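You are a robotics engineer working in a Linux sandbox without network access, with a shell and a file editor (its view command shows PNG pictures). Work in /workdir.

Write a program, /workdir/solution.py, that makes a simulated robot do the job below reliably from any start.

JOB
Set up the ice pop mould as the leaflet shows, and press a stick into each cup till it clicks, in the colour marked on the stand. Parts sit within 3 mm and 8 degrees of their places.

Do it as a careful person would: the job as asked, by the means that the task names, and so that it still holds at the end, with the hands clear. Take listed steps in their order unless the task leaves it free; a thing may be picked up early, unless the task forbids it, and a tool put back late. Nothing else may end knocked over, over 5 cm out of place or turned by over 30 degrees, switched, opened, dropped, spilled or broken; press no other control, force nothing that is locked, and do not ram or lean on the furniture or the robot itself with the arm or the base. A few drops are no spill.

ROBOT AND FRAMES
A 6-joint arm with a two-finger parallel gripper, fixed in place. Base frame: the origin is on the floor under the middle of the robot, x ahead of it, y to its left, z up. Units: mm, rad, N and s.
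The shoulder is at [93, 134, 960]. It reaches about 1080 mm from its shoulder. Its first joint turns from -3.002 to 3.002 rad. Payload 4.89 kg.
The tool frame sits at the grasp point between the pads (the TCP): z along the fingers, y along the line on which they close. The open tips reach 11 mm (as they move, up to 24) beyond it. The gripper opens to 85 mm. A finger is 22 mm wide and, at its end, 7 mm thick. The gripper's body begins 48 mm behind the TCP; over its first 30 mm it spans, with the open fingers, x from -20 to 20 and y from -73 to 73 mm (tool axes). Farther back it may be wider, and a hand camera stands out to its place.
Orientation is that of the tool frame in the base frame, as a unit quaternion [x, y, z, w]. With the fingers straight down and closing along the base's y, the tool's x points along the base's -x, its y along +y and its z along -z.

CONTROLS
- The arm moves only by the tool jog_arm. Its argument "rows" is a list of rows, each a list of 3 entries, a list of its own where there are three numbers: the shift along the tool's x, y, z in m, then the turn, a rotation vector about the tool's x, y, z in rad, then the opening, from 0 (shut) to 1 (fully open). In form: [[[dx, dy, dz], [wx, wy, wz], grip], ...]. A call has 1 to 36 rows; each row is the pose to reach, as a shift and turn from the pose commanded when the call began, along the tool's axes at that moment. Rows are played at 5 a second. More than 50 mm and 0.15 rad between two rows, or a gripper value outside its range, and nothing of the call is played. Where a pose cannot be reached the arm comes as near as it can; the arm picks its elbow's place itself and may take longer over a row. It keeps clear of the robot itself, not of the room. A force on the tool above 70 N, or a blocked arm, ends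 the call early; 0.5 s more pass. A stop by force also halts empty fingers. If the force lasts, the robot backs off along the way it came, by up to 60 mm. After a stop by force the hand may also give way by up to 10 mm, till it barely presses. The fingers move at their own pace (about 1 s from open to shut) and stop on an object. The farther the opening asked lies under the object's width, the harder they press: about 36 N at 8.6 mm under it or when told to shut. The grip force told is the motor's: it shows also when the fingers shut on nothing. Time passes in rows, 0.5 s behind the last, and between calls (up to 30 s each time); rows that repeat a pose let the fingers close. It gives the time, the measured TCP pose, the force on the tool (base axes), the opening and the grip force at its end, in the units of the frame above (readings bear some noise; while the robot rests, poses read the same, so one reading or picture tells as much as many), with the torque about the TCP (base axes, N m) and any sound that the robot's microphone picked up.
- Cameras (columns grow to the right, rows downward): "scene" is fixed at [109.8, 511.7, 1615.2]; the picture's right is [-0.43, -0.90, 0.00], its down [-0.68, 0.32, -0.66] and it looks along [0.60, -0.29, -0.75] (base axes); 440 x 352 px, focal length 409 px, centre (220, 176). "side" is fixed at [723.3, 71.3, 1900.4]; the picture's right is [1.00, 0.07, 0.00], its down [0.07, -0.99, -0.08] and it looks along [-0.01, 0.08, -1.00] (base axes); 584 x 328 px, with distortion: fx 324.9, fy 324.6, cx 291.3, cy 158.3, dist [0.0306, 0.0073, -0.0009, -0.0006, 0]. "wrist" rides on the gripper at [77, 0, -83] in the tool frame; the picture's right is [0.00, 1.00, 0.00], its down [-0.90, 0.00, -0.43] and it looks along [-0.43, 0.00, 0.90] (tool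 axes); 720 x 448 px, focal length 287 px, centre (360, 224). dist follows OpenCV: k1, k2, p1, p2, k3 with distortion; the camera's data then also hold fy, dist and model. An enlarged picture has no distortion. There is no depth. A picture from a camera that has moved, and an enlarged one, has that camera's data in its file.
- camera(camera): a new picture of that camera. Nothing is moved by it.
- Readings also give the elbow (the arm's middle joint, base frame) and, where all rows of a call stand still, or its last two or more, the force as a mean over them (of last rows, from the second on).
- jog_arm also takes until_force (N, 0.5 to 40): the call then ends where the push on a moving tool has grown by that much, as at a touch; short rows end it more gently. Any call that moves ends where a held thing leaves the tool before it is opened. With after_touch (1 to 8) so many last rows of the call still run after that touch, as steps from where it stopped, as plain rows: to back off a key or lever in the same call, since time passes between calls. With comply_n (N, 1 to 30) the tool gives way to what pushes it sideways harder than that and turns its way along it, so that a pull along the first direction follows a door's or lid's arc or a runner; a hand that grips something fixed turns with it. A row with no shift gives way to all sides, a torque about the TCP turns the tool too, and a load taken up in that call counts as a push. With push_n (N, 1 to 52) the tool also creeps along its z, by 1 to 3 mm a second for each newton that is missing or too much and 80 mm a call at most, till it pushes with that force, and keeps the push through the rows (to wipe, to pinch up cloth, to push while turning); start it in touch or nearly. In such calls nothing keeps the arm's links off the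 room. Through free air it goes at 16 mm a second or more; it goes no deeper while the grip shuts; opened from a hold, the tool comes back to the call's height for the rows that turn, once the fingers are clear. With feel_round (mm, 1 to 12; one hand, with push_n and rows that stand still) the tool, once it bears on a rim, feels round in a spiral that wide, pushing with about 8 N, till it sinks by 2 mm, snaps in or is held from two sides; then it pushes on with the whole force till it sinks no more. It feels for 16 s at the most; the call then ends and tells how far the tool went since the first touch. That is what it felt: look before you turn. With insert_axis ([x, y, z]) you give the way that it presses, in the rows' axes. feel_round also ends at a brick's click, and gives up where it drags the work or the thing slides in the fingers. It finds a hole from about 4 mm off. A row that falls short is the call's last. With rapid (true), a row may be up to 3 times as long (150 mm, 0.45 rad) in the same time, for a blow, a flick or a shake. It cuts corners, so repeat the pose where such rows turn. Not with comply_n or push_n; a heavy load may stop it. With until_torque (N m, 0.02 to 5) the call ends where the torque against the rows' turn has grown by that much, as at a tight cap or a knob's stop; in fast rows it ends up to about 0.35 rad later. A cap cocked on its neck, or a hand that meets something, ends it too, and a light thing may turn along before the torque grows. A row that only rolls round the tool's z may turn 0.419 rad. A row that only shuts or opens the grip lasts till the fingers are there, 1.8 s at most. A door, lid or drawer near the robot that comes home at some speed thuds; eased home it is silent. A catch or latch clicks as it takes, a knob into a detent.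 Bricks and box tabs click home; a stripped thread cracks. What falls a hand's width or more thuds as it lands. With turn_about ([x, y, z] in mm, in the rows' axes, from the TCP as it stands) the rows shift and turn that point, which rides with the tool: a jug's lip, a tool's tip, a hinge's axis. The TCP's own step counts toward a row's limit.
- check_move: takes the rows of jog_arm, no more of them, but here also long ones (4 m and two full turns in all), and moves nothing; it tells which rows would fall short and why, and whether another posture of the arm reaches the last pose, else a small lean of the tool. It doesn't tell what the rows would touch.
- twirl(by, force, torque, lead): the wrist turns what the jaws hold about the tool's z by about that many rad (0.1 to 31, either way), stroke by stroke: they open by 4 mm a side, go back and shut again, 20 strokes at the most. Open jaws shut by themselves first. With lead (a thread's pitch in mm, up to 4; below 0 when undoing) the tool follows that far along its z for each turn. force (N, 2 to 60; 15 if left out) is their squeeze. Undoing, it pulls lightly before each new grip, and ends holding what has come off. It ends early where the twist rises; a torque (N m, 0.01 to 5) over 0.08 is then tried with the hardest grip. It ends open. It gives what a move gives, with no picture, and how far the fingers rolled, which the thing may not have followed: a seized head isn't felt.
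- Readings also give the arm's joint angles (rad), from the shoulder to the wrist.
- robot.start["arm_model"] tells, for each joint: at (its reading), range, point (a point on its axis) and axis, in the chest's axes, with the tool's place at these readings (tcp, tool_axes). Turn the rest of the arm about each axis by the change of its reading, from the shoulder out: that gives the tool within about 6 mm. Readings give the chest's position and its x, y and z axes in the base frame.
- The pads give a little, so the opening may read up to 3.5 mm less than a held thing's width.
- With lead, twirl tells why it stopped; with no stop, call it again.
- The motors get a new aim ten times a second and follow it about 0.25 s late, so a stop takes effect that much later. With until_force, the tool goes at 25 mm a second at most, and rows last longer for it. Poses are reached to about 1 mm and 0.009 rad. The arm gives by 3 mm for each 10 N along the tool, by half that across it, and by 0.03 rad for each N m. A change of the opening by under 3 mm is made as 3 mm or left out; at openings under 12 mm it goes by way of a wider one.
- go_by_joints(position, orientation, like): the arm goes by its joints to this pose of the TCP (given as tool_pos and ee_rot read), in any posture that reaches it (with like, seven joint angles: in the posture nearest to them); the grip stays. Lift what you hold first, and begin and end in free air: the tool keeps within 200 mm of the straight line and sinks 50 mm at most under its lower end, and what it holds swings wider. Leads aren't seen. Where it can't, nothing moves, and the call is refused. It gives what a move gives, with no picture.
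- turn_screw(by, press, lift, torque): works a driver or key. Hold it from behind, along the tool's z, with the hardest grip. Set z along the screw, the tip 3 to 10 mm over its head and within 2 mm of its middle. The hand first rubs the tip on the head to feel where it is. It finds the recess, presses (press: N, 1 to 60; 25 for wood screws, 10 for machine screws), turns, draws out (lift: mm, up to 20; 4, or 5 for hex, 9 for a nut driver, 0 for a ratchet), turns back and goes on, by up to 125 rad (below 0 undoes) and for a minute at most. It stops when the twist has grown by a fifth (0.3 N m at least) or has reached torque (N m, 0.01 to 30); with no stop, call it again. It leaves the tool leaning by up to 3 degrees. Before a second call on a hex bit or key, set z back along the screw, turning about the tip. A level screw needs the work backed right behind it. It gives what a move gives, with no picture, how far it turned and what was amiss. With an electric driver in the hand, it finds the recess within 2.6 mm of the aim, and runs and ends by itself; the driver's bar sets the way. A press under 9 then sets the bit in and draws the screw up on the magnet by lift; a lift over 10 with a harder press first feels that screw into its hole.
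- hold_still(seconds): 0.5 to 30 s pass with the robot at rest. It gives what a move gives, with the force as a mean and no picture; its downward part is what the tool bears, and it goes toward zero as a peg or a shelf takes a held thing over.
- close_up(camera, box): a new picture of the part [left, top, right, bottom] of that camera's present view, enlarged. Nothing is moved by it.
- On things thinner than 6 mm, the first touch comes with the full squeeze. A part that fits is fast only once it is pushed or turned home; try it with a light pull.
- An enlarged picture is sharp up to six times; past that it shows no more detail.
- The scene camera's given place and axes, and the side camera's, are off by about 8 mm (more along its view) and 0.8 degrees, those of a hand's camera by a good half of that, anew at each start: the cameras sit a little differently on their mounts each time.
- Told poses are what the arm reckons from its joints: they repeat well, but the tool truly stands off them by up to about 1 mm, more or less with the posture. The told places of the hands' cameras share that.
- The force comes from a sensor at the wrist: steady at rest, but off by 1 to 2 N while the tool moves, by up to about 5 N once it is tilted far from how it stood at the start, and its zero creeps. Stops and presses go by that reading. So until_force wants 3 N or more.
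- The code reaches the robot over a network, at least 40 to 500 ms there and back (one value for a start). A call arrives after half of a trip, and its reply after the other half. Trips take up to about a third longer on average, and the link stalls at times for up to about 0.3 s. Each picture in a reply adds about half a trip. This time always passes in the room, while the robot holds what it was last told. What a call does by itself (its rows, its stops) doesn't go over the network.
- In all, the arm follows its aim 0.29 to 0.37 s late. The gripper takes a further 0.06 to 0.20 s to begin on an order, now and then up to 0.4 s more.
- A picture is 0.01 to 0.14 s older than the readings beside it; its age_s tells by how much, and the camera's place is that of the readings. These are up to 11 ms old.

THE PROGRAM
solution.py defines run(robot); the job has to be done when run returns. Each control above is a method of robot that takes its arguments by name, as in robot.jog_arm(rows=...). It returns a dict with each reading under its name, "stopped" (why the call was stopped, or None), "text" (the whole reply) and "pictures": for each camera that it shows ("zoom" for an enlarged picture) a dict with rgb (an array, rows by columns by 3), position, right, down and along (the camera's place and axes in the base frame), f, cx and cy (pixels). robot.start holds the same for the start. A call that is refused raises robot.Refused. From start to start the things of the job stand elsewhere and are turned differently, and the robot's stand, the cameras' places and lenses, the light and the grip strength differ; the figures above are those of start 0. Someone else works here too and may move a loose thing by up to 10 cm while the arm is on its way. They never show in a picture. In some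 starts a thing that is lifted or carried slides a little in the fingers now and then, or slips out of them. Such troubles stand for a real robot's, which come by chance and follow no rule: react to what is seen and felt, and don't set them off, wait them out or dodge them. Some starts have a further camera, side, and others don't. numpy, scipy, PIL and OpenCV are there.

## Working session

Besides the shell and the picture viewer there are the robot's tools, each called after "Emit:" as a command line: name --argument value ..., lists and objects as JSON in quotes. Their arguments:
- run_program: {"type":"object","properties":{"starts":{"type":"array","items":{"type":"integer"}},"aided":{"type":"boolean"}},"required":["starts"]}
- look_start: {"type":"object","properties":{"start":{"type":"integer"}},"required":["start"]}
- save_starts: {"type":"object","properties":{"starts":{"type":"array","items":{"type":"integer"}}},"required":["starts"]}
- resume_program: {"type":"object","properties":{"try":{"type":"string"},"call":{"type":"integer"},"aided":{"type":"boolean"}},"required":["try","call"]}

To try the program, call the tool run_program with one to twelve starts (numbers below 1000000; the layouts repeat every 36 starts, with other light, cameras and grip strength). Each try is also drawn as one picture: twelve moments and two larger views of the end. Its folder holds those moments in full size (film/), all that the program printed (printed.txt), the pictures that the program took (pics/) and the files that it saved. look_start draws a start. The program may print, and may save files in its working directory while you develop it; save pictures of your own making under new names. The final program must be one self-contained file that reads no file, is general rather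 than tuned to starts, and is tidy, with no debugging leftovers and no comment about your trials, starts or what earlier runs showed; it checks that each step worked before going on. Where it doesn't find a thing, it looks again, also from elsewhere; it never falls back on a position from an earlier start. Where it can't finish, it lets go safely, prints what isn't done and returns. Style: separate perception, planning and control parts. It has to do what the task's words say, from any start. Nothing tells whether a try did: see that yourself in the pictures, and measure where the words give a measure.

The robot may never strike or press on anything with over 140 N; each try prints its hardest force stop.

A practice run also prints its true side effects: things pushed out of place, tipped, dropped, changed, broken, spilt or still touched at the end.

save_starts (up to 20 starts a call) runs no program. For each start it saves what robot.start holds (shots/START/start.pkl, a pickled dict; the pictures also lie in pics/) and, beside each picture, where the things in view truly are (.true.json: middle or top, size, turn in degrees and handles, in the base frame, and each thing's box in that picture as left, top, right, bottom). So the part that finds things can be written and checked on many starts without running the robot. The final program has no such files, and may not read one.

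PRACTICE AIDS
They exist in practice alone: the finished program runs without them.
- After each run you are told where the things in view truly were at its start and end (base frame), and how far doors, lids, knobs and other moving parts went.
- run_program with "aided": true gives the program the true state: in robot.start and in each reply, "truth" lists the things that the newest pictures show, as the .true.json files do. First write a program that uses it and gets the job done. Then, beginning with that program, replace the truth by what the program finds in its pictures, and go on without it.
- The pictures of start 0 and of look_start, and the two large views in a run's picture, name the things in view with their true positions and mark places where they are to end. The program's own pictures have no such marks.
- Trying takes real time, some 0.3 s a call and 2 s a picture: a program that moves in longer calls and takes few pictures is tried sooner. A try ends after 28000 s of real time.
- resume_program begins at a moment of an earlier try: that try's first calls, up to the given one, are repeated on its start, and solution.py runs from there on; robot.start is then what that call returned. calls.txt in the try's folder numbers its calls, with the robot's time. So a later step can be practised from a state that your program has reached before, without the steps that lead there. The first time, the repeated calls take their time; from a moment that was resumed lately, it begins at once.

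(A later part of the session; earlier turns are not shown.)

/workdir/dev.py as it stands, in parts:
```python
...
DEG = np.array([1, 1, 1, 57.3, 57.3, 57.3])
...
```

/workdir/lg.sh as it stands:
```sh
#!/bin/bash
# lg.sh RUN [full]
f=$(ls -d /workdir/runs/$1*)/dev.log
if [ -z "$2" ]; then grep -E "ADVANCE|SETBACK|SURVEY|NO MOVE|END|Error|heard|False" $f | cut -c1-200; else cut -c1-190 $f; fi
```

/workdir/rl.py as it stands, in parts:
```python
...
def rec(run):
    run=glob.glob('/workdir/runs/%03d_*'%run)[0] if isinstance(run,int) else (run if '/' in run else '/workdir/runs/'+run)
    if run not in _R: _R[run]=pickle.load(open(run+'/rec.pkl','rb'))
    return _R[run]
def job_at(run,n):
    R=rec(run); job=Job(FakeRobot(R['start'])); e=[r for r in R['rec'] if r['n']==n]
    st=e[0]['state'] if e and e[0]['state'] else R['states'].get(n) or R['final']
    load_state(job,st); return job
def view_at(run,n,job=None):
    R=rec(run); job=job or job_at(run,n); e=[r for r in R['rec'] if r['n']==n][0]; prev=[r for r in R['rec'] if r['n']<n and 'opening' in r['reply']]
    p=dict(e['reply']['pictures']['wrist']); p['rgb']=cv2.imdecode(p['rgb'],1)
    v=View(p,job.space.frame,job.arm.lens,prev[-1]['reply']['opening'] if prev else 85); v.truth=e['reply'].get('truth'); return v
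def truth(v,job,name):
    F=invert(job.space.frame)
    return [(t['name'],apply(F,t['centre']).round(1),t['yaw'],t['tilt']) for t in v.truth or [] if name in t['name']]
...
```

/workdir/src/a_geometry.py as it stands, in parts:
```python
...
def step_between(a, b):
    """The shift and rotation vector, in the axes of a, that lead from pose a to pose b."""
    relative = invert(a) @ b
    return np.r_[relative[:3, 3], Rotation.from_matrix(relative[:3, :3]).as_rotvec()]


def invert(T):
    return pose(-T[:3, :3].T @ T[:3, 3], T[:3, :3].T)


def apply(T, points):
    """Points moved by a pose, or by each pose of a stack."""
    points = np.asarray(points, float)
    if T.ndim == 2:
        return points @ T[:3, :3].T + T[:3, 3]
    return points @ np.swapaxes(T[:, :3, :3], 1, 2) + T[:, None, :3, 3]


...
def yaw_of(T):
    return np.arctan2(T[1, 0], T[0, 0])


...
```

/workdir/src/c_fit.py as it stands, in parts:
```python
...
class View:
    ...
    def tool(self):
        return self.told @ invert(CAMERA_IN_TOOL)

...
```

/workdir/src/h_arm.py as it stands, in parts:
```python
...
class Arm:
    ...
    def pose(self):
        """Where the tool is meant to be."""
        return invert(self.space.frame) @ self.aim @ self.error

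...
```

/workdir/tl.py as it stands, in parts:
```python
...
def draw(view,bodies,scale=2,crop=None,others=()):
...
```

```bash
cd /workdir; ls runs | tail -5; for s in 1 2 3; do echo == $s; ./lg.sh 018_start$s | grep -v "heard: snap" | cut -c1-175; done
```

```text
016_start0
017_start0
018_start1
018_start2
018_start3
== 1
[19] SURVEY 7 views; marks ['red', 'yellow', 'green'] seated 0 loose 14 board [0. 0.] yaw -0.0
[19] ADVANCE back rail t 43.2 cpu 25 | rail blue [-225.6  101.6   26.2] yaw -0.0 tilt 0.2 head 81 -> ToSeat  cost 0.9+0.5 w 44 slant 10 lean 10/10
[35] ADVANCE front rail t 95.5 cpu 27 | rail blue [225.2 101.5  26.1] yaw 0.0 tilt 0.8 head -91 -> ToSeat  cost 4.5+1.5 w 44 slant 13 lean 12/13
[51] ADVANCE back left cup t 134.0 cpu 32 | cup white [-59.8 102.    9.8] yaw -92.3 tilt 0.5 head 120 -> ToSeat  cost 0.4+2.0 w 39 slant 0 lean 1/0
[67] ADVANCE back middle cup t 168.4 cpu 37 | cup white [-222.9   22.3   10. ] yaw -53.1 tilt 0.3 head 139 -> ToSeat  cost 0.4+2.0 w 39 slant 0 lean 0/0
[84] ADVANCE back right cup t 211.2 cpu 41 | cup white [-229.9 -138.     1.4] yaw 89.6 tilt 0.4 head 112 -> ToSeat  cost 0.4+2.1 w 39 slant 0 lean 0/0
[100] ADVANCE front left cup t 246.5 cpu 46 | cup white [-270.8  -56.    10. ] yaw 79.0 tilt 0.5 head 122 -> ToSeat  cost 0.4+2.0 w 39 slant 0 lean 0/0
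[116] ADVANCE front middle cup t 283.2 cpu 50 | cup white [-360.2  -13.9    1. ] yaw 81.0 tilt 0.4 head 102 -> ToSeat  cost 0.4+2.0 w 39 slant 0 lean 0/0
[132] ADVANCE front right cup t 318.2 cpu 53 | cup white [ 38.4 114.3   9.6] yaw -11.5 tilt 0.4 head 139 -> ToSeat  cost 0.5+2.0 w 39 slant 0 lean 0/0
[163] SURVEY 7 views; marks ['red', 'yellow', 'green'] seated 8 loose 6 board [-0.1  0.1] yaw -0.1
[163] ADVANCE back left stick t 386.9 cpu 62 | stick red [318.  -10.3  71.3] yaw 130.2 tilt 1.0 head -60 -> ToSeat  cost 1.2+0.6 w 22 slant 7 lean 8/7
[182] ADVANCE back middle stick t 433.9 cpu 65 | stick yellow [ 192.6 -138.1   20.9] yaw -69.1 tilt 106.8 head -58 -> ToSeat  cost 2.7+2.3 w 13 slant 45 lean 62/45
[202] ADVANCE back right stick t 483.0 cpu 68 | stick green [ 304.1 -104.    20.5] yaw 10.4 tilt 106.3 head -171 -> ToSeat loosely  cost 5.0+2.4 w 17 slant 68 lean 42/68
[220] ADVANCE back right stick t 522.7 cpu 70 | stick green [ 55.7  32.5 119.7] yaw 123.0 tilt 2.2 head -62 -> ToSeat in place  cost 0.1+1.1 w 12 slant 0 lean 2/0
[234] ADVANCE back right stick t 553.9 cpu 72 | stick green [ 55.9  31.4 102.5] yaw -179.4 tilt 0.3 head -128 -> ToSeat in place  cost 0.4+0.5 w 12 slant 0 lean 0/0
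[246] ADVANCE back right stick t 574.2 cpu 74 | stick green [ 56.9  31.8 101.7] yaw -179.2 tilt 0.5 head -173 -> ToSeat in place  cost 0.5+0.5 w 12 slant 0 lean 0/0
[258] ADVANCE back right stick t 594.9 cpu 76 | stick green [ 57.1  31.6 101.6] yaw -179.0 tilt 0.6 head -146 -> ToSeat in place  cost 0.5+0.5 w 12 slant 0 lean 1/0
[270] ADVANCE back right stick t 615.7 cpu 78 | stick green [ 57.   31.6 101.6] yaw -179.3 tilt 0.7 head -155 -> ToSeat in place  cost 0.5+0.5 w 12 slant 0 lean 1/0
[282] ADVANCE back right stick t 636.4 cpu 80 | stick green [ 57.3  31.5 101.7] yaw -179.6 tilt 0.6 head -157 -> ToSeat in place  cost 0.5+0.5 w 12 slant 0 lean 1/0
[294] ADVANCE back right stick t 657.2 cpu 82 | stick green [ 57.1  31.7 101.5] yaw -179.0 tilt 0.6 head -162 -> ToSeat in place  cost 0.5+0.5 w 12 slant 0 lean 1/0
[306] ADVANCE front left stick t 677.8 cpu 84 | stick red [127.4 180.6  19.5] yaw 50.0 tilt 107.8 head 52 -> ToParking  cost 0.9+0.7 w 12 slant 120 lean 12/13
[322] ADVANCE front left stick t 715.5 cpu 89 | stick red [-440.6  -95.3   17.6] yaw -117.3 tilt 105.4 head -119 -> ToSeat loosely  cost 3.2+1.7 w 12 slant 53 lean 53/53
[338] ADVANCE front left stick t 753.0 cpu 91 | stick red [-54.4 -31.2 106.7] yaw -76.6 tilt 0.9 head -21 -> ToSeat in place  cost 0.3+0.6 w 12 slant 0 lean 1/0
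[349] ADVANCE front left stick t 776.6 cpu 93 | stick red [-57.3 -33.  103.6] yaw 1.3 tilt 1.2 head -162 -> ToSeat in place  cost 0.3+0.5 w 12 slant 0 lean 1/0
[361] ADVANCE front middle stick t 801.8 cpu 95 | stick yellow [ 108.9 -133.    21. ] yaw -100.6 tilt 104.4 head -127 -> ToSeat  cost 3.0+2.1 w 14 slant 45 lean 59/45
[380] ADVANCE front right stick t 847.3 cpu 98 | stick green [242.2 177.1  19.3] yaw -136.5 tilt 112.1 head -45 -> ToParking stem cost 2.8+0.6 w 10 slant 105 lean 29/2
[396] ADVANCE front right stick t 882.6 cpu 100 | stick green [-399.9  -13.4   17.4] yaw 33.5 tilt 106.7 head -61 -> ToSeat  cost 4.1+2.3 w 24 slant 60 lean 47/60
[431]    confirm False cup white [57.1 31.5 23.8] yaw 0.1 tilt 0.1 head -3 moved [0. 0. 0. 0. 0. 0.] edges 0.40/333 share 0.30/0.94
[431] SURVEY 7 views; marks ['red', 'yellow', 'green'] seated 11 loose 2 board [ 0. -0.] yaw -0.0
[431] NO MOVE
[446]    confirm False cup white [-54.9  31.6  24.3] yaw 0.1 tilt 0.2 head -33 moved [0. 0. 0. 0. 0. 0.] edges 0.51/277 share 0.71/0.34
[446] SURVEY 7 views; marks ['red', 'yellow', 'green'] seated 11 loose 2 board [0.  0.3] yaw -0.1
[446] NO MOVE
[461] SURVEY 7 views; marks ['red', 'yellow', 'green'] seated 11 loose 2 board [-0.2  0.1] yaw -0.1
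[461] NO MOVE
[461] ADVANCE back left stick t 1048.1 cpu 129 | stick red [-54.7  30.5 105.7] yaw 0.3 tilt 0.9 head 143 -> ToSeat in place  cost 0.4+0.5 w 12 slant 0 lean 1/0
[488] SURVEY 7 views; marks ['red', 'yellow', 'green'] seated 12 loose 1 board [-0.1  0.1] yaw -0.0
[488] END cpu 138
== 2
[19] SURVEY 7 views; marks ['red', 'yellow', 'green'] seated 0 loose 14 board [0. 0.] yaw -0.0
[19] ADVANCE back rail t 43.2 cpu 18 | stick red [362.   19.3  18.4] yaw 158.8 tilt 104.6 head 99 -> ToParking stem cost 7.4+3.5 w 4 slant 153 lean 53/46
[37] ADVANCE back rail t 94.8 cpu 25 | stick green [253.9 182.3  19.1] yaw -136.8 tilt 110.0 head -51 -> ToParking stem cost 5.8+1.4 w 8 slant 105 lean 43/2
[53] ADVANCE back rail t 132.4 cpu 32 | rail blue [-225.7  101.6   26.2] yaw 0.0 tilt 0.1 head 69 -> ToSeat  cost 0.7+0.5 w 44 slant 0 lean 0/0
[91] SETBACK the rail does not go into its place
ValueError: matmul: Input operand 1 has a mismatch in its core dimension 0, with gufunc signature (n?,k),(k,m?)->(n?,m?) (size 4 is different from 0)
[91] END cpu 34
== 3
[19] SURVEY 7 views; marks ['red', 'yellow', 'green'] seated 0 loose 14 board [0. 0.] yaw -0.0
[19] ADVANCE back rail t 43.9 cpu 26 | rail blue [-225.5  101.6   26.2] yaw 0.0 tilt 0.1 head 53 -> ToSeat  cost 0.4+0.5 w 44 slant 0 lean 0/0
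[35] ADVANCE front rail t 96.7 cpu 29 | rail blue [225.2 101.5  26.1] yaw -0.0 tilt 0.1 head -162 -> ToSeat  cost 3.7+1.5 w 44 slant 13 lean 13/13
[51] ADVANCE back left cup t 135.1 cpu 34 | cup white [-249.2   -3.7    9.4] yaw 132.8 tilt 0.2 head 128 -> ToSeat  cost 0.4+2.0 w 39 slant 0 lean 0/0
[67] ADVANCE back middle cup t 170.3 cpu 39 | cup white [ -92.8 -122.1    0.3] yaw 167.6 tilt 0.5 head 133 -> ToSeat  cost 0.4+2.0 w 39 slant 0 lean 1/0
[83] ADVANCE back right cup t 205.6 cpu 43 | cup white [-370.5  -31.8    0.4] yaw -13.0 tilt 0.2 head 108 -> ToSeat  cost 0.4+2.1 w 39 slant 0 lean 0/0
[99] ADVANCE front left cup t 242.9 cpu 48 | cup white [-360.5 -119.9    0.4] yaw -154.2 tilt 0.3 head 77 -> ToSeat  cost 0.4+2.0 w 39 slant 0 lean 0/0
[115] ADVANCE front middle cup t 281.6 cpu 52 | cup white [-387.6   87.4    0.8] yaw -27.2 tilt 0.1 head 2 -> ToSeat  cost 0.4+2.0 w 39 slant 0 lean 0/0
[131] ADVANCE front right cup t 318.3 cpu 54 | cup white [-234.2  201.8    0.8] yaw -104.3 tilt 0.2 head -174 -> ToSeat  cost 0.5+2.0 w 39 slant 0 lean 0/0
[163] SURVEY 7 views; marks ['red', 'yellow', 'green'] seated 8 loose 6 board [-0.   0.1] yaw -0.0
[163] ADVANCE back left stick t 394.9 cpu 65 | stick red [360.8 -48.6  19.3] yaw 31.4 tilt 105.2 head -115 -> ToParking stem cost 3.3+0.8 w 9 slant 83 lean 37/25
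[179] ADVANCE back left stick t 439.8 cpu 71 | stick red [-399.3  -14.1   18.3] yaw 62.5 tilt 107.4 head -120 -> ToSeat loosely  cost 3.3+1.7 w 12 slant 52 lean 55/52
[195] ADVANCE back left stick t 481.2 cpu 73 | stick red [-56.8  33.4 105.8] yaw 119.3 tilt 3.1 head -173 -> ToSeat in place  cost 0.3+0.6 w 12 slant 0 lean 3/0
[207] ADVANCE back middle stick t 504.2 cpu 77 | stick yellow [  52.4 -126.7   20.1] yaw 27.3 tilt 106.6 head 26 -> ToParking  cost 0.8+0.7 w 17 slant 97 lean 17/10
[223] ADVANCE back middle stick t 542.4 cpu 82 | stick yellow [-440.   -94.5   19.3] yaw -32.9 tilt 106.6 head -30 -> ToSeat  cost 2.9+2.0 w 12 slant 45 lean 62/45
[232]     jog 36 {} t 563.9 [-305.2  -77.4  259.5] F [ 0.8 -5.  -0.6] op 0.0 ff 20.2 heard: thud / stopped in row 13: the held thing left the tool
[232] SETBACK the move was cut short
[247]    confirm False stick yellow [-439.9  -94.6   57.3] yaw -30.8 tilt 107.6 head -29 moved [0. 0. 0. 0. 0. 0.] edges 0.00/202 share 0.01/1.45
[247] SURVEY 7 views; marks ['red', 'yellow', 'green'] seated 9 loose 5 board [-0.2  0. ] yaw -0.0
[247] ADVANCE back middle stick t 598.9 cpu 94 | stick yellow [-264.5  -18.9   28. ] yaw -106.3 tilt 110.2 head 172 -> ToSeat  cost 6.0+2.6 w 24 slant 60 lean 50/60
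[267] ADVANCE back right stick t 650.6 cpu 100 | stick green [361.7 -96.9  19.2] yaw 164.7 tilt 106.5 head -9 -> ToParking  cost 0.5+0.6 w 13 slant 113 lean 6/6
[284] ADVANCE back right stick t 694.9 cpu 104 | stick green [-440.3  -93.7   17.2] yaw 152.1 tilt 107.6 head -30 -> ToSeat loosely  cost 3.7+2.1 w 12 slant 60 lean 48/60
[302] ADVANCE back right stick t 737.4 cpu 106 | stick green [ 57.1  33.2 117. ] yaw 73.9 tilt 0.9 head -63 -> ToSeat in place  cost 0.1+1.2 w 12 slant 0 lean 1/0
[315] ADVANCE front left stick t 764.1 cpu 108 | stick red [377.3  35.4  20.6] yaw -108.3 tilt 107.5 head -93 -> ToSeat  cost 6.5+3.2 w 18 slant 67 lean 43/67
[333] ADVANCE front middle stick t 803.2 cpu 111 | stick yellow [ 173.7 -100.6   20.4] yaw -137.8 tilt 106.8 head 29 -> ToParking stem cost 2.7+0.7 w 6 slant 105 lean 15/2
[342] SETBACK the move was cut short
[358]    confirm False stick yellow [175.3 -99.5  58.3] yaw 155.5 tilt 101.9 head 27 moved [0. 0. 0. 0. 0. 0.] edges 0.01/625 share 0.01/3.93
[358] SURVEY 7 views; marks ['red', 'yellow', 'green'] seated 12 loose 2 board [-0.2 -0. ] yaw -0.0
[358] ADVANCE front middle stick t 864.3 cpu 121 | stick yellow [-376.8  -57.9   20.2] yaw -116.9 tilt 105.8 head -13 -> ToSeat loosely  cost 5.5+2.1 w 23 slant 60 lean 46/60
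[376] ADVANCE front middle stick t 910.4 cpu 124 | stick yellow [  0.3 -32.2 105.3] yaw -163.2 tilt 1.1 head -27 -> ToSeat in place  cost 0.3+0.5 w 12 slant 0 lean 1/0
[387] ADVANCE front right stick t 935.4 cpu 126 | stick green [260.  -86.1  18.3] yaw 13.7 tilt 105.1 head -174 -> ToParking disc cost 4.1+0.6 w 4 slant 90 lean 21/17
[405] ADVANCE front right stick t 972.0 cpu 128 | stick green [-398.8  -55.    16. ] yaw -61.9 tilt 103.9 head -123 -> ToSeat loosely  cost 3.9+2.0 w 19 slant 60 lean 44/60
[423] ADVANCE front right stick t 1011.1 cpu 130 | stick green [ 56.3 -31.8 116.3] yaw -74.0 tilt 0.2 head -82 -> ToSeat in place  cost 0.1+1.1 w 12 slant 0 lean 0/0
[451] SURVEY 7 views; marks ['red', 'yellow', 'green'] seated 13 loose 1 board [-0.2 -0.1] yaw -0.0
[451] ADVANCE front middle stick t 1072.3 cpu 139 | stick yellow [  0.9 -31.7 105.8] yaw 134.8 tilt 1.0 head -71 -> ToSeat in place  cost 0.3+0.5 w 12 slant 0 lean 1/0
[478] SURVEY 7 views; marks ['red', 'yellow', 'green'] seated 14 loose 0 board [-0.3 -0.1] yaw -0.0
[478] END cpu 144
```

View /workdir/runs/018_start1/film.png

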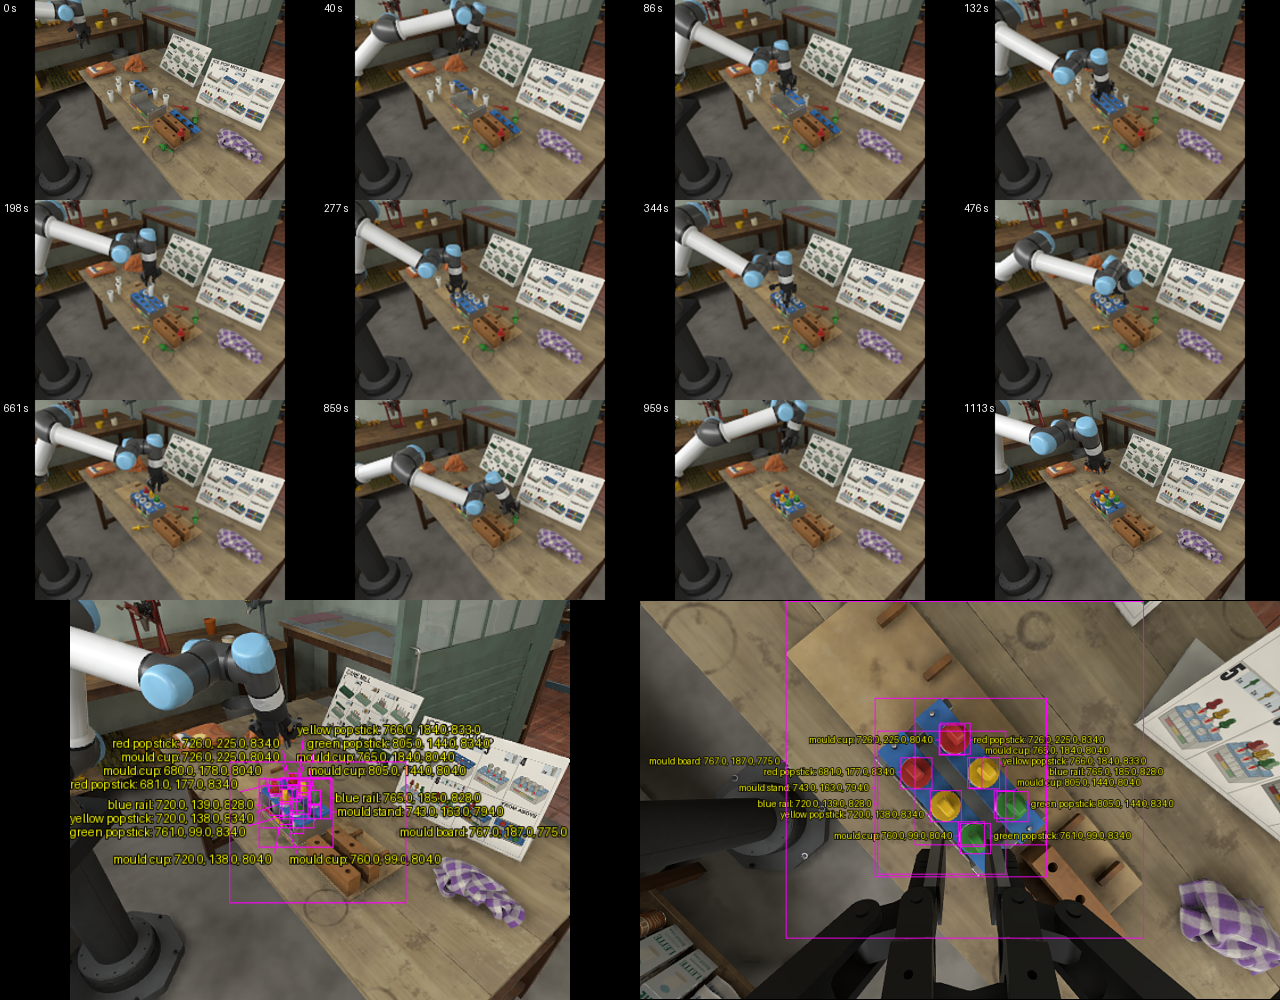

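```bash
cd /workdir && ./lg.sh 018_start1 f | awk -F'[][]' '($2>=202 && $2<=246) || ($2>=330 && $2<=361)' | cut -c1-170
```

```text
[202] ADVANCE back right stick t 483.0 cpu 68 | stick green [ 304.1 -104.    20.5] yaw 10.4 tilt 106.3 head -171 -> ToSeat loosely  cost 5.0+2.4 w 17 slant 68 lean 42/68
[203]     jog 3 {} t 486.4 [ 49.1  30.1 189.2] F [ 1.3  0.3 -0.6] op 23.6 ff 0.1 
[205]    confirm True stick green [ 306.7 -102.4   18. ] yaw 6.2 tilt 106.9 head -171 moved [ 3.2 -1.2 -2.  -0.3  0.5  1.2] edges 0.83/127 share 0.95/0.98
[207]     jog 6 {'until_force': 5.0} t 497.4 [ 276.4 -112.5   32.3] F [-0.8  0.6 -0.1] op 23.6 ff 0.1 
[208]     jog 3 {} t 499.4 [ 276.4 -112.5   32.7] F [-0.7  0.1  1. ] op 12.2 ff 45.4 
[209]     jog 7 {'until_force': 10.0} t 502.2 [ 276.4 -112.8   72.1] F [-0.6 -0.1 -0.4] op 12.2 ff 44.6 
[210]    confirm True stick green [ 310.5 -100.8   57.7] yaw 53.8 tilt 105.8 head -171 moved [ 2.  -0.1 -3.3  0.1 -1.1  0. ] edges 0.87/42 share 0.78/0.55
[212]    confirm True stick green [ 55.9  28.7 183.5] yaw 120.4 tilt 0.2 head -5 moved [ 0.6  0.2 -0.8  0.1 -0.   0.1] edges 0.88/42 share 0.95/0.55
[212]    mould True [ 1.2 -0.4  9.6] yaw 0.12
[212]    hover: tool [ 69.8   9.8 146.8] part [ 57.2  31.7 114.6] lean 67 grip [-19.7  -0.1  35.8] slant 66.9 off [ 3.7  2.4  0.6 -0.3 -0.1 -0.1]
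[214]     jog 17 {'until_force': 5.0} t 512.6 [ 69.5  11.7 166.6] F [-0.8  0.2 -1.5] op 12.2 ff 44.8 stopped in row 14: force
[215]     jog 6 {'until_force': 18.0} t 514.7 [ 69.7  11.9 150.8] F [-1.8  0.7  6.5] op 12.2 ff 44.9 
[217]     jog 3 {} t 517.7 [ 69.8  11.8 150.4] F [-0.1  0.3 -1.2] op 20.9 ff 0.1 
[218]     jog 8 {'until_force': 10.0} t 520.9 [ 92.9 -28.  170.4] F [-0.9  0.8 -1.5] op 20.9 ff 0.1 
[219]    confirm True stick green [ 55.7  32.5 119.7] yaw 123.0 tilt 2.2 head -62 moved [ 1.4  0.9  2.5 -0.2 -2.2  2.9] edges 0.72/87 share 0.99/0.79
[220] ADVANCE back right stick t 522.7 cpu 70 | stick green [ 55.7  32.5 119.7] yaw 123.0 tilt 2.2 head -62 -> ToSeat in place  cost 0.1+1.1 w 12 slant 0 lean 2/0
[221]     jog 3 {} t 525.7 [ 91.6 -31.1 189.4] F [-0.3  0.7 -1.2] op 25.5 ff 0.1 
[223]    confirm True stick green [ 56.4  31.8 120.9] yaw 121.0 tilt 2.1 head -88 moved [-0.9 -0.2  1.2 -0.9  0.4 -2. ] edges 0.88/88 share 0.99/0.81
[225]     jog 6 {'until_force': 5.0} t 536.6 [ 57.9  30.8 153.9] F [ 0.4 -0.6  4.5] op 25.8 ff 0.4 
[226]     jog 3 {} t 538.9 [ 57.6  31.1 153.8] F [ 1.  -0.   4.1] op 12.2 ff 44.8 
[228]     jog 6 {'until_force': 18.0} t 543.9 [ 56.5  31.9 139.7] F [-0.8 -0.8  7.5] op 12.2 ff 45.0 
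[229]     jog 6 {'until_force': 6.5} t 545.9 [ 56.5  31.7 134.1] F [ 0.3  0.8 10. ] op 12.2 ff 44.8 heard: snap
[231]     jog 3 {} t 548.9 [ 56.2  31.7 134.2] F [-0.  -0.1  0.3] op 21.7 ff 0.1 
[232]     jog 8 {'until_force': 10.0} t 552.1 [ 56.   31.5 184.2] F [ 0.3 -0.1  0. ] op 21.7 ff 0.1 
[233]    confirm True stick green [ 55.9  31.4 102.5] yaw -179.4 tilt 0.3 head -128 moved [ 1.3  0.3 -0.6 -0.2  0.2  0.5] edges 0.84/87 share 0.99/0.67
[234] ADVANCE back right stick t 553.9 cpu 72 | stick green [ 55.9  31.4 102.5] yaw -179.4 tilt 0.3 head -128 -> ToSeat in place  cost 0.4+0.5 w 12 slant 0 lean 0/0
[235]     jog 3 {} t 557.2 [ 54.8  29.1 189.8] F [ 0.1 -0.6  0. ] op 25.5 ff 0.1 
[237]    confirm True stick green [ 55.8  31.4 101.9] yaw -179.5 tilt 0.5 head -157 moved [ 0.1  0.1 -0.6 -0.   0.3 -0.2] edges 0.86/78 share 0.99/0.67
[239]     jog 6 {'until_force': 5.0} t 562.7 [ 56.9  31.7 140.8] F [-0.  -0.7  0.5] op 25.5 ff 0.1 
[240]     jog 3 {} t 564.7 [ 56.9  31.7 140.8] F [-0.1 -0.4  0.7] op 12.2 ff 44.2 
[242]     jog 6 {'until_force': 14.3} t 568.1 [ 58.8  32.4 140.5] F [-0.8 -0.9  6.1] op 12.2 ff 45.0 
[244]     jog 3 {} t 570.9 [ 58.9  32.4 140.7] F [ 0.1 -0.1  0.4] op 21.7 ff 0.1 
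[245]     jog 8 {'until_force': 10.0} t 574.2 [ 58.6  32.2 190.6] F [-0.1 -0.3 -0.3] op 21.7 ff 0.0 
[246]    confirm True stick green [ 56.9  31.8 101.7] yaw -179.2 tilt 0.5 head -173 moved [ 0.2 -0.1 -0.1 -0.   0.5  0.7] edges 0.86/82 share 0.99/0.67
[246] ADVANCE back right stick t 574.2 cpu 74 | stick green [ 56.9  31.8 101.7] yaw -179.2 tilt 0.5 head -173 -> ToSeat in place  cost 0.5+0.5 w 12 slant 0 lean 0/0
[330]    confirm True stick red [-438.9  -93.5   56.9] yaw -118.9 tilt 107.0 head -119 moved [ 0.1 -0.1  1.   0.2  0.2  0. ] edges 0.88/105 share 0.84/0.88
[332]    confirm True stick red [-55.3 -35.5 186.7] yaw -74.4 tilt 0.0 head 62 moved [ 0.2 -0.   0.1 -0.1 -0.1  0.4] edges 0.91/127 share 0.79/0.83
[332]    mould True [ 1.4 -0.6  8.4] yaw 0.28
[332]    hover: tool [-49.6 -50.1 144.6] part [-54.4 -32.7 113.4] lean 54 grip [14.8  0.1 32.9] slant 54.2 off [-0.3 -1.5  2.7  0.3  0.   0.2]
[334]     jog 17 {'until_force': 5.0} t 746.2 [-49.1 -49.  143.5] F [-0.7  0.1 -0.9] op 12.2 ff 45.0 
[335]     jog 3 {} t 748.0 [-49.1 -49.  143.5] F [-0.6  0.1 -0.9] op 20.9 ff 0.1 
[336]     jog 8 {'until_force': 10.0} t 751.3 [-39.  -88.6 172.9] F [-0.8  0.5 -0.9] op 20.9 ff 0.1 
[337]    confirm True stick red [-54.4 -31.2 106.7] yaw -76.6 tilt 0.9 head -21 moved [-1.5  0.4 -5.2 -0.7  0.6 -1.9] edges 0.73/73 share 0.99/0.67
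[338] ADVANCE front left stick t 753.0 cpu 91 | stick red [-54.4 -31.2 106.7] yaw -76.6 tilt 0.9 head -21 -> ToSeat in place  cost 0.3+0.6 w 12 slant 0 lean 1/0
[339]     jog 3 {} t 756.2 [-40.  -91.7 189.7] F [-0.8  0.1 -0.8] op 25.5 ff 0.1 
[341]    confirm True stick red [-54.1 -32.4 108. ] yaw -75.2 tilt 0.9 head 141 moved [ 1.3 -0.1  1.3  1.3 -1.3  1.4] edges 0.88/88 share 0.99/0.76
[343]     jog 6 {'until_force': 5.0} t 763.5 [-54.  -31.3 146.6] F [ 0.2 -0.4  0.6] op 25.5 ff 0.2 
[344]     jog 3 {} t 765.5 [-53.1 -31.8 146.6] F [ 0.3 -0.3  0.8] op 12.2 ff 45.4 
[346]     jog 8 {'until_force': 13.6} t 771.5 [-55.9 -32.7 143.6] F [0.8 0.5 1.9] op 12.2 ff 44.8 heard: snap / stopped in row 8: force
[347]     jog 3 {} t 773.3 [-56.6 -33.5 143.6] F [ 0.4 -0.4  0.9] op 20.9 ff 0.0 
[348]     jog 8 {'until_force': 10.0} t 776.6 [-55.4 -33.4 193.2] F [ 0.1 -0.3  0.3] op 20.9 ff 0.1 
[349]    confirm True stick red [-57.3 -33.  103.6] yaw 1.3 tilt 1.2 head -162 moved [-2.9 -0.2 -1.5  0.4 -1.2  1. ] edges 0.82/88 share 0.99/0.67
[349] ADVANCE front left stick t 776.6 cpu 93 | stick red [-57.3 -33.  103.6] yaw 1.3 tilt 1.2 head -162 -> ToSeat in place  cost 0.3+0.5 w 12 slant 0 lean 1/0
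[350]     jog 3 {} t 779.9 [-55.4 -33.3 193.5] F [-0.1 -0.3  0.5] op 25.5 ff 0.0 
[352]    confirm True stick red [-56.4 -32.9 103.9] yaw -1.0 tilt 0.7 head -133 moved [ 0.9  0.   0.3  0.1  0.7 -2.3] edges 0.87/94 share 0.99/0.67
[354]     jog 6 {'until_force': 5.0} t 790.5 [-56.5 -33.3 142. ] F [ 0.1 -0.1  0.9] op 25.5 ff 0.1 
[355]     jog 3 {} t 792.5 [-56.4 -33.2 141.9] F [ 0.3 -0.   0.8] op 12.2 ff 44.8 
[357]     jog 6 {'until_force': 13.3} t 795.7 [-53.6 -32.5 141.2] F [-1.3 -1.8 13.3] op 12.2 ff 45.0 
[359]     jog 3 {} t 798.5 [-53.7 -32.1 140.5] F [-0.3  0.1  0.9] op 21.7 ff 0.0 
[360]     jog 8 {'until_force': 10.0} t 801.8 [-54.5 -32.5 191.2] F [ 0.1 -0.2  0.6] op 21.7 ff 0.0 
[361]    confirm True stick red [-53.9 -32.6 104.4] yaw -2.9 tilt 1.5 head -8 moved [ 0.5  0.1  1.8  0.2  1.5 -3.2] edges 0.85/94 share 0.99/0.67
[361]   SEATED front left stick
[361] ADVANCE front middle stick t 801.8 cpu 95 | stick yellow [ 108.9 -133.    21. ] yaw -100.6 tilt 104.4 head -127 -> ToSeat  cost 3.0+2.1 w 14 slant 45 lean 59/45
```

```bash
cd /workdir && ./lg.sh 018_start2 f | awk -F'[][]' '($2>=53 && $2<=91)' | cut -c1-170
```

```text
[53] ADVANCE back rail t 132.4 cpu 32 | rail blue [-225.7  101.6   26.2] yaw 0.0 tilt 0.1 head 69 -> ToSeat  cost 0.7+0.5 w 44 slant 0 lean 0/0
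[54]     jog 3 {} t 141.1 [-332.3  243.3  189.3] F [ 0.6 -0.5 -0.3] op 58.4 ff 0.1 
[56]    confirm True rail blue [-225.8  101.    26.8] yaw 0.0 tilt 0.1 head -44 moved [-0.1 -0.6  0.6  0.1  0.  -0. ] edges 0.94/211 share 0.98/0.91
[58]     jog 6 {'until_force': 5.0} t 150.3 [-201.9  101.6   40.7] F [ 0.   0.  -0.9] op 58.4 ff 0.0 
[59]     jog 3 {} t 152.8 [-202.   101.5   40.8] F [ 0.1  0.6 -0.8] op 43.9 ff 29.7 
[60]     jog 7 {'until_force': 10.0} t 155.6 [-201.8  101.1   80.3] F [ 0.6 -0.1 -1.8] op 43.9 ff 30.4 
[61]    confirm True rail blue [-225.9  100.9   66.3] yaw -0.1 tilt 0.6 head 93 moved [ 0.4 -0.3 -0.5 -0.6 -0.2 -0. ] edges 0.95/179 share 0.98/0.77
[63]    confirm True rail blue [  0.1  31.2 113.1] yaw -0.0 tilt 0.1 head 48 moved [-0.1  0.   0.   0.  -0.   0. ] edges 0.93/179 share 0.98/0.77
[63]    mould True [ 1.5 -1.2  9.2] yaw 0.01
[63]    hover: tool [ 26.2  30.9 102.1] part [ 1.5 30.8 88.2] lean 1 grip [24.6 -0.3 13.9] slant 0.5 off [-1.4 -0.5 -1.2 -0.1 -0.1 -0. ]
[65]     jog 8 {'until_force': 5.0} t 162.9 [ 24.8  31.4 119.1] F [-0.2 -0.4 -0.8] op 43.9 ff 29.9 stopped in row 5: force
[68]    confirm True rail blue [  1.4  30.8 114.8] yaw -0.1 tilt 0.1 head 107 moved [-0.   0.  -0.  -0.  -0.1 -0. ] edges 0.93/179 share 0.98/0.77
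[68]    mould True [ 1.7 -0.9  9.5] yaw -0.04
[68]    hover: tool [ 26.4  31.3 102.4] part [ 1.7 31.1 88.5] lean 1 grip [24.6 -0.3 14. ] slant 0.6 off [-0.3  0.3  0.3 -0.1  0.  -0. ]
[70]     jog 8 {'until_force': 5.0} t 168.9 [ 25.8  31.2 119.8] F [ 0.2 -0.4 -0.4] op 43.9 ff 30.4 stopped in row 5: force
[73]    confirm True rail blue [  1.7  31.1 114.1] yaw -0.0 tilt 0.1 head 119 moved [-0. -0. -0.  0. -0. -0.] edges 0.93/179 share 0.98/0.77
[73]    mould True [ 1.4 -1.1  9.3] yaw -0.03
[73]    hover: tool [ 26.2  31.  102.2] part [ 1.5 30.9 88.3] lean 1 grip [24.6 -0.3 14. ] slant 0.6 off [ 0.2 -0.2 -0.1 -0.1  0.1 -0. ]
[75]     jog 8 {'until_force': 5.0} t 174.9 [ 26.7  31.2 119.7] F [ 0.1 -0.2  0.8] op 43.9 ff 30.6 stopped in row 5: force
[78]    confirm True rail blue [  1.4  30.3 114.3] yaw -0.0 tilt 0.0 head 154 moved [ 0.  -0.   0.   0.1  0.   0. ] edges 0.94/179 share 0.98/0.77
[78]    mould True [ 1.7 -1.3  9.2] yaw -0.05
[78]    hover: tool [ 26.4  30.8 102. ] part [ 1.7 30.7 88.2] lean 0 grip [24.6 -0.3 14. ] slant 0.5 off [-0.3  0.3  0.1 -0.   0.   0. ]
[80]     jog 8 {'until_force': 5.0} t 180.9 [ 23.8  31.6 118.7] F [ 0.1  0.6 -0.5] op 43.9 ff 29.9 stopped in row 6: force
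[83]    confirm True rail blue [  1.9  30.1 114.4] yaw -0.0 tilt 0.1 head -108 moved [ 0.  -0.   0.   0.1  0.   0. ] edges 0.93/179 share 0.98/0.77
[83]    mould True [ 1.6 -1.2  9.4] yaw -0.06
[83]    hover: tool [ 26.3  31.  102.3] part [ 1.6 30.8 88.4] lean 0 grip [24.6 -0.3 13.9] slant 0.4 off [ 0.3  0.8 -0.   0.1  0.   0. ]
[85]     jog 8 {'until_force': 5.0} t 186.9 [ 26.   33.  119.8] F [-0.1  0.3 -0.3] op 43.9 ff 29.9 stopped in row 5: force
[88]    confirm True rail blue [  1.9  30.1 114.2] yaw -0.0 tilt 0.1 head -84 moved [-0.   0.   0.  -0.1  0.  -0. ] edges 0.94/179 share 0.98/0.77
[88]    mould True [ 1.6 -1.3  9.3] yaw -0.07
[88]    hover: tool [ 26.3  30.9 102.1] part [ 1.7 30.7 88.3] lean 0 grip [24.6 -0.3 13.9] slant 0.4 off [ 0.3  0.5 -0.1  0.  -0.   0. ]
[90]     jog 8 {'until_force': 5.0} t 192.8 [ 25.6  29.9 119.7] F [ 0.2 -0.4 -0.8] op 43.9 ff 29.9 stopped in row 5: force
[91] SETBACK the rail does not go into its place
[91] Traceback (most recent call last):
[91] END cpu 34
```

```bash
cd /workdir && cat > t1.py <<'E'
exec(open('rl.py').read())
for run in ('018_start1','018_start2','018_start3'):
    R=rec(run); job=job_at(run,63 if run[-1]=='2' else 51); F=invert(job.space.frame)
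    print(run,'mount',step_between(np.eye(4),job.arm.lens.mount)*DEG)
    for t in R['start']['truth']:
        if 'rail' in t['name'] or 'stand' in t['name'] or 'board' in t['name']: print('  ',t['name'],t['centre'],apply(F,t['centre']),t['yaw'],t.get('tilt'), 'frame yaw',np.degrees(yaw_of(job.space.frame)))
run='018_start2'; job=job_at(run,63); F=invert(job.space.frame)
for n in (56,61,63,68,73,78,83,88):
    v=view_at(run,n); print(n,v.tool[:3,3],np.degrees(yaw_of(v.tool)),truth(v,job,'rail')[:1],truth(v,job,'stand'))
print(R['start']['truth'][0])
E
python3 t1.py
```

```text
018_start1 mount [ -2.32  -4.33 -11.57   0.56  -0.25  -0.03]
   blue rail [655.0, 393.0, 766.0] [-223.81  102.52   27.12] -45.0 0 frame yaw -44.97311020161793
   blue rail [973.0, 75.0, 766.0] [225.91 102.3   27.12] -45.0 0 frame yaw -44.97311020161793
018_start2 mount [-2.92 -1.1  -3.72 -0.16 -0.23  0.26]
   blue rail [725.0, 322.0, 766.0] [-225.77  100.51   26.8 ] -45.0 0 frame yaw -45.00318021877418
   blue rail [1044.0, 4.0, 766.0] [224.66 101.24  26.8 ] -45.0 0 frame yaw -45.00318021877418
   mould stand [813.0, 92.0, 794.0] [-0.91  0.11 54.8 ] -45.0 0 frame yaw -45.00318021877418
018_start3 mount [-1.86 -1.78 -4.98 -0.27 -0.26 -0.43]
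   blue rail [619.0, 429.0, 766.0] [-225.65  101.29   26.  ] -45.0 0 frame yaw -44.93982219301847
   blue rail [938.0, 110.0, 766.0] [225.48 100.82  26.  ] -45.0 0 frame yaw -44.93982219301847
56 [-200.43  100.84   89.63] 179.95633771965421 [('blue rail', array([-225.8,  100.5,   26.8]), -45.0, 0)] [('mould stand', array([-0.9,  0.1, 54.8]), -45.0, 0)]
61 [-201.3   101.19   80.18] 179.9247152809883 [('blue rail', array([-225.8,  100.5,   66.8]), -45.0, 0)] [('mould stand', array([-0.9,  0.1, 54.8]), -45.0, 0)]
63 [ 24.8   31.42 126.92] 179.97798189682277 [('blue rail', array([  0.5,  31.2, 112.8]), -45.0, 0)] [('mould stand', array([-0.9,  0.1, 54.8]), -45.0, 0)]
68 [ 26.11  30.96 128.65] 179.95304963148143 [('blue rail', array([  1.2,  30.5, 114.8]), -45.0, 0)] [('mould stand', array([-0.9,  0.1, 54.8]), -45.0, 0)]
73 [ 26.38  31.25 128.04] 179.97124530398574 [('blue rail', array([  1.9,  31.2, 113.8]), -45.0, 0)] [('mould stand', array([-0.9,  0.1, 54.8]), -45.0, 0)]
78 [ 26.11  30.52 128.15] 179.94724573763492 [('blue rail', array([  1.2,  30.5, 113.8]), -45.0, 0)] [('mould stand', array([-0.9,  0.1, 54.8]), -45.0, 0)]
83 [ 26.54  30.24 128.25] 179.94811492323245 [('blue rail', array([  1.9,  29.8, 113.8]), -45.0, 0)] [('mould stand', array([-0.9,  0.1, 54.8]), -45.0, 0)]
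88 [ 26.61  30.31 128.05] 179.94906662137382 [('blue rail', array([  1.9,  29.8, 113.8]), -45.0, 0)] [('mould stand', array([-0.9,  0.1, 54.8]), -45.0, 0)]
{'name': 'blue rail', 'centre': [619.0, 429.0, 766.0], 'size': [220.0, 44.0, 10.0], 'yaw': -45.0, 'tilt': 0, 'foot_top_z': [761.0, 771.0]}
```

```bash
cd /workdir && cat > t1.py <<'E'
exec(open('rl.py').read())
run='018_start2'; job=job_at(run,53); sc=job.scene; print('survey stand',sc.stand.pose[:3,3], np.degrees(yaw_of(sc.stand.pose)))
job=job_at(run,68); sc=job.scene; v=view_at(run,68,job); print(sc.stand.pose[:3,3])
held=job.hand.held; held.pose=v.tool@job.hand.grip
im=draw(v,[sc.stand,held],scale=2)
cv2.imwrite('v/a.png',im)
E
python3 t1.py
```

```text
survey stand [-0.07  0.19  9.09] 0.017275407021006783
[ 1.53 -1.23  9.24]
```

View /workdir/v/a.png

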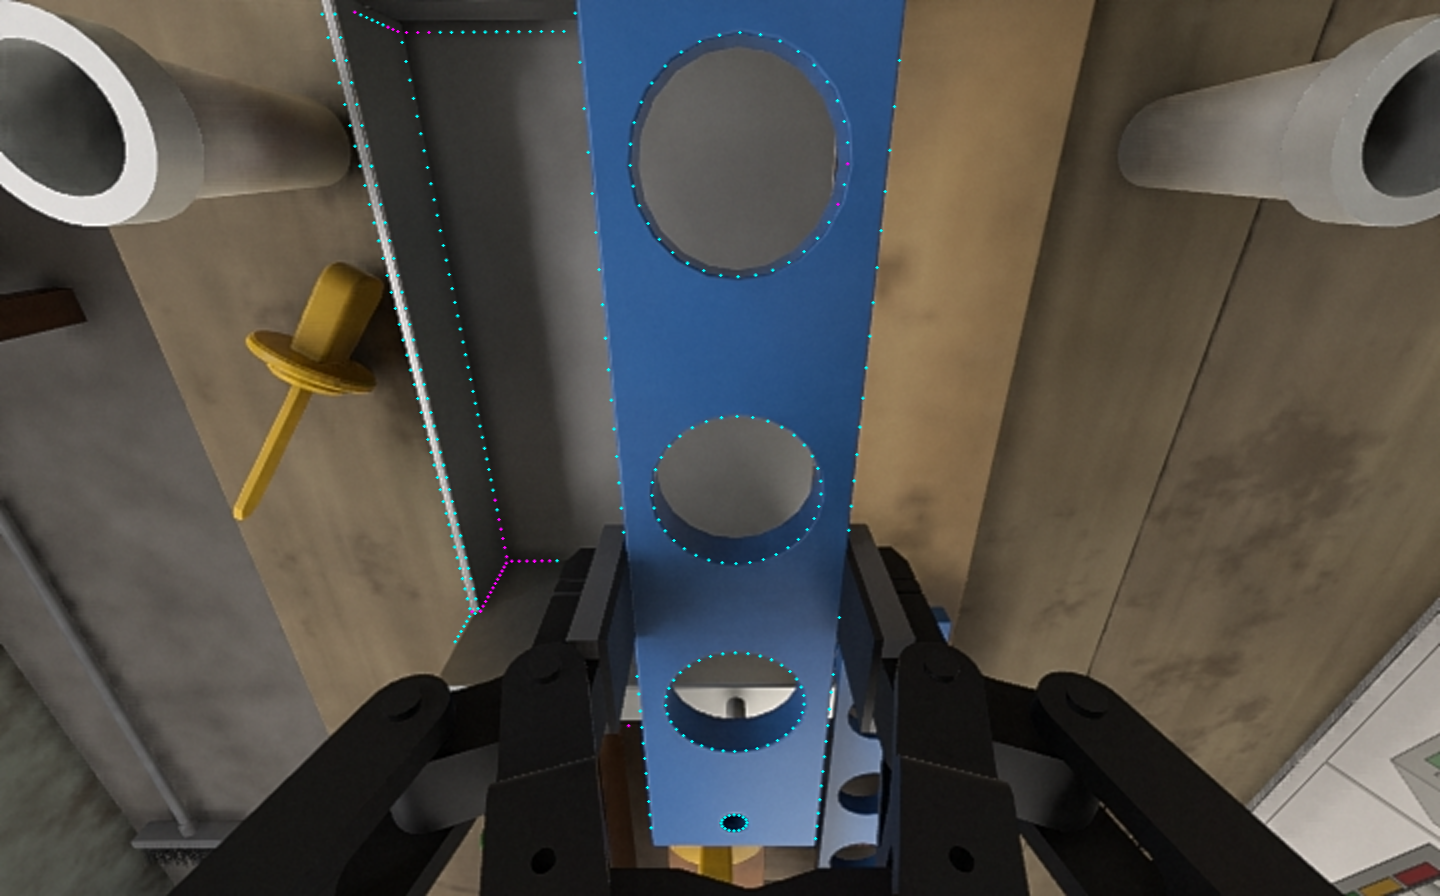

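```bash
cd /workdir && ./lg.sh 018_start3 f | awk -F'[][]' '($2>=223 && $2<=234) || ($2>=333 && $2<=345) || ($2>=376 && $2<=387) || ($2>=451 && $2<=464)' | cut -c1-170
```

```text
[223] ADVANCE back middle stick t 542.4 cpu 82 | stick yellow [-440.   -94.5   19.3] yaw -32.9 tilt 106.6 head -30 -> ToSeat  cost 2.9+2.0 w 12 slant 45 lean 62/45
[224]     jog 3 {} t 547.5 [-411.  -110.5  190.3] F [ 0.6 -1.2 -0.5] op 25.8 ff 0.0 
[226]    confirm True stick yellow [-441.   -94.    18.3] yaw -33.2 tilt 107.0 head -30 moved [-1.3  0.2 -0.7  0.1 -0.4  0.1] edges 0.90/127 share 0.99/1.00
[228]     jog 6 {'until_force': 5.0} t 555.1 [-410.1 -111.1   23.5] F [ 0.8 -6.2 -1. ] op 25.8 ff 0.1 
[229]     jog 3 {} t 556.9 [-410.  -111.2   23.5] F [ 1.1 -6.3 -0.9] op 12.2 ff 25.4 
[230]     jog 7 {'until_force': 10.0} t 559.7 [-409.4 -112.1   62.7] F [ 1.1 -6.4 -1.3] op 12.2 ff 26.1 
[231]    confirm True stick yellow [-439.9  -94.6   57.3] yaw -30.8 tilt 107.6 head -29 moved [-0.  -0.   0.3  0.3 -0.6  0. ] edges 0.93/117 share 0.95/0.71
[232]     jog 36 {} t 563.9 [-305.2  -77.4  259.5] F [ 0.8 -5.  -0.6] op 0.0 ff 20.2 heard: thud / stopped in row 13: the held thing left the tool
[232] SETBACK the move was cut short
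[333] ADVANCE front middle stick t 803.2 cpu 111 | stick yellow [ 173.7 -100.6   20.4] yaw -137.8 tilt 106.8 head 29 -> ToParking stem cost 2.7+0.7 w 6 slant 105 lean 15/
[334]     jog 3 {} t 806.7 [-122.6  -32.2  189.3] F [ 1.4  6.9 -3.2] op 20.9 ff 0.1 
[336]    confirm True stick yellow [ 173.9 -100.6   19.8] yaw -152.8 tilt 106.5 head 29 moved [ 0.6 -0.   0.4  0.2 -0.2  4.4] edges 0.88/139 share 0.98/0.88
[338]     jog 6 {'until_force': 5.0} t 818.6 [ 154.6 -114.7   43.8] F [ 0.6 -1.8 -0.2] op 20.9 ff 0.1 
[339]     jog 3 {} t 820.6 [ 154.6 -114.7   43.9] F [ 0.2 -1.8 -0.1] op 3.0 ff 21.3 
[340]     jog 7 {'until_force': 10.0} t 823.4 [ 155.2 -115.4   83.8] F [ 0.2 -1.1 -0.8] op 3.0 ff 21.1 
[341]    confirm True stick yellow [175.3 -99.5  58.3] yaw 155.5 tilt 101.9 head 27 moved [ 0.5  0.2  1.4  0.1 -5.1  0.1] edges 0.99/36 share 0.93/0.12
[342]     jog 23 {} t 828.4 [-400.5  -87.6  139.3] F [ 0.8 -0.6  0.2] op 0.0 ff 21.2 stopped in row 18: the held thing left the tool
[342] SETBACK the move was cut short
[376] ADVANCE front middle stick t 910.4 cpu 124 | stick yellow [  0.3 -32.2 105.3] yaw -163.2 tilt 1.1 head -27 -> ToSeat in place  cost 0.3+0.5 w 12 slant 0 lean 1/0
[377]     jog 3 {} t 913.8 [ 17.4 -89.7 189.8] F [ 0.6 -3.5 -3.8] op 26.2 ff 0.0 
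[379]    confirm True stick yellow [ -0.4 -31.2 105.4] yaw -166.3 tilt 2.9 head -42 moved [ 0.4 -1.2  0.  -1.7 -0.8 -3.1] edges 0.66/94 share 0.96/0.74
[381]     jog 6 {'until_force': 5.0} t 922.4 [  1.6 -31.7 143.6] F [ 1.  -0.4 -0.4] op 26.2 ff 0.0 
[382]     jog 3 {} t 924.2 [  0.4 -31.5 143.9] F [ 1.1 -0.6  0.6] op 23.2 ff 25.8 
[384]     jog 6 {'until_force': 14.8} t 930.5 [  0.7 -31.4 142.8] F [ 1.1 -0.1  0.1] op 23.2 ff 25.5 stopped in row 6: force
[385]     jog 3 {} t 932.1 [  1.2 -32.7 142.9] F [ 1.1  0.1 -0.2] op 32.7 ff 0.1 
[386]     jog 8 {'until_force': 10.0} t 935.4 [  0.9 -33.3 192.1] F [ 0.9  0.4 -0.3] op 32.7 ff 0.0 
[387]    confirm True stick yellow [  0.9 -31.2 105.3] yaw 0.9 tilt 0.7 head -81 moved [0.7 1.4 0.8 0.7 0.1 0.7] edges 0.70/89 share 0.96/0.76
[387]   SEATED front middle stick
[387] ADVANCE front right stick t 935.4 cpu 126 | stick green [260.  -86.1  18.3] yaw 13.7 tilt 105.1 head -174 -> ToParking disc cost 4.1+0.6 w 4 slant 90 lean 21/17
[451]    mould True [0.4 0.  9.5] yaw 0.01
[451] SURVEY 7 views; marks ['red', 'yellow', 'green'] seated 13 loose 1 board [-0.2 -0.1] yaw -0.0
[451]       stick yellow [  0.9 -31.7 105.8] yaw 134.8 tilt 1.0 head -71
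[451] ADVANCE front middle stick t 1072.3 cpu 139 | stick yellow [  0.9 -31.7 105.8] yaw 134.8 tilt 1.0 head -71 -> ToSeat in place  cost 0.3+0.5 w 12 slant 0 lean 1/0
[452]     jog 3 {} t 1081.6 [-24.8 -30.9 321.5] F [-0.3 -1.6 -0.7] op 25.8 ff 0.0 
[454]    confirm True stick yellow [  0.6 -31.5 105.5] yaw 134.5 tilt 0.8 head -83 moved [ 0.3  0.1 -0.3 -0.1  0.3 -0.2] edges 0.89/88 share 0.99/0.67
[456]     jog 6 {'until_force': 5.0} t 1092.0 [  0.7 -31.7 143.9] F [ 1.1 -0.2  0.1] op 25.8 ff 0.1 
[457]     jog 3 {} t 1093.8 [  0.7 -31.7 144. ] F [ 1.1 -0.   0. ] op 12.2 ff 25.6 
[459]     jog 6 {'until_force': 13.9} t 1098.6 [ -0.2 -32.  144.1] F [1.5 0.1 0.8] op 12.2 ff 26.0 stopped in row 6: force
[460]     jog 3 {} t 1100.4 [ -0.2 -32.  144.1] F [ 1.3 -0.1  0. ] op 20.9 ff 0.1 
[461]     jog 8 {'until_force': 10.0} t 1103.6 [  0.3 -32.5 193.9] F [0.5 0.2 0.1] op 20.9 ff 0.1 
[462]    confirm True stick yellow [ -0.  -32.4 104.3] yaw -179.2 tilt 0.7 head -24 moved [ 0.4  0.2 -1.2 -0.1 -0.7  0.8] edges 0.91/88 share 0.99/0.67
[462]   SEATED front middle stick
```

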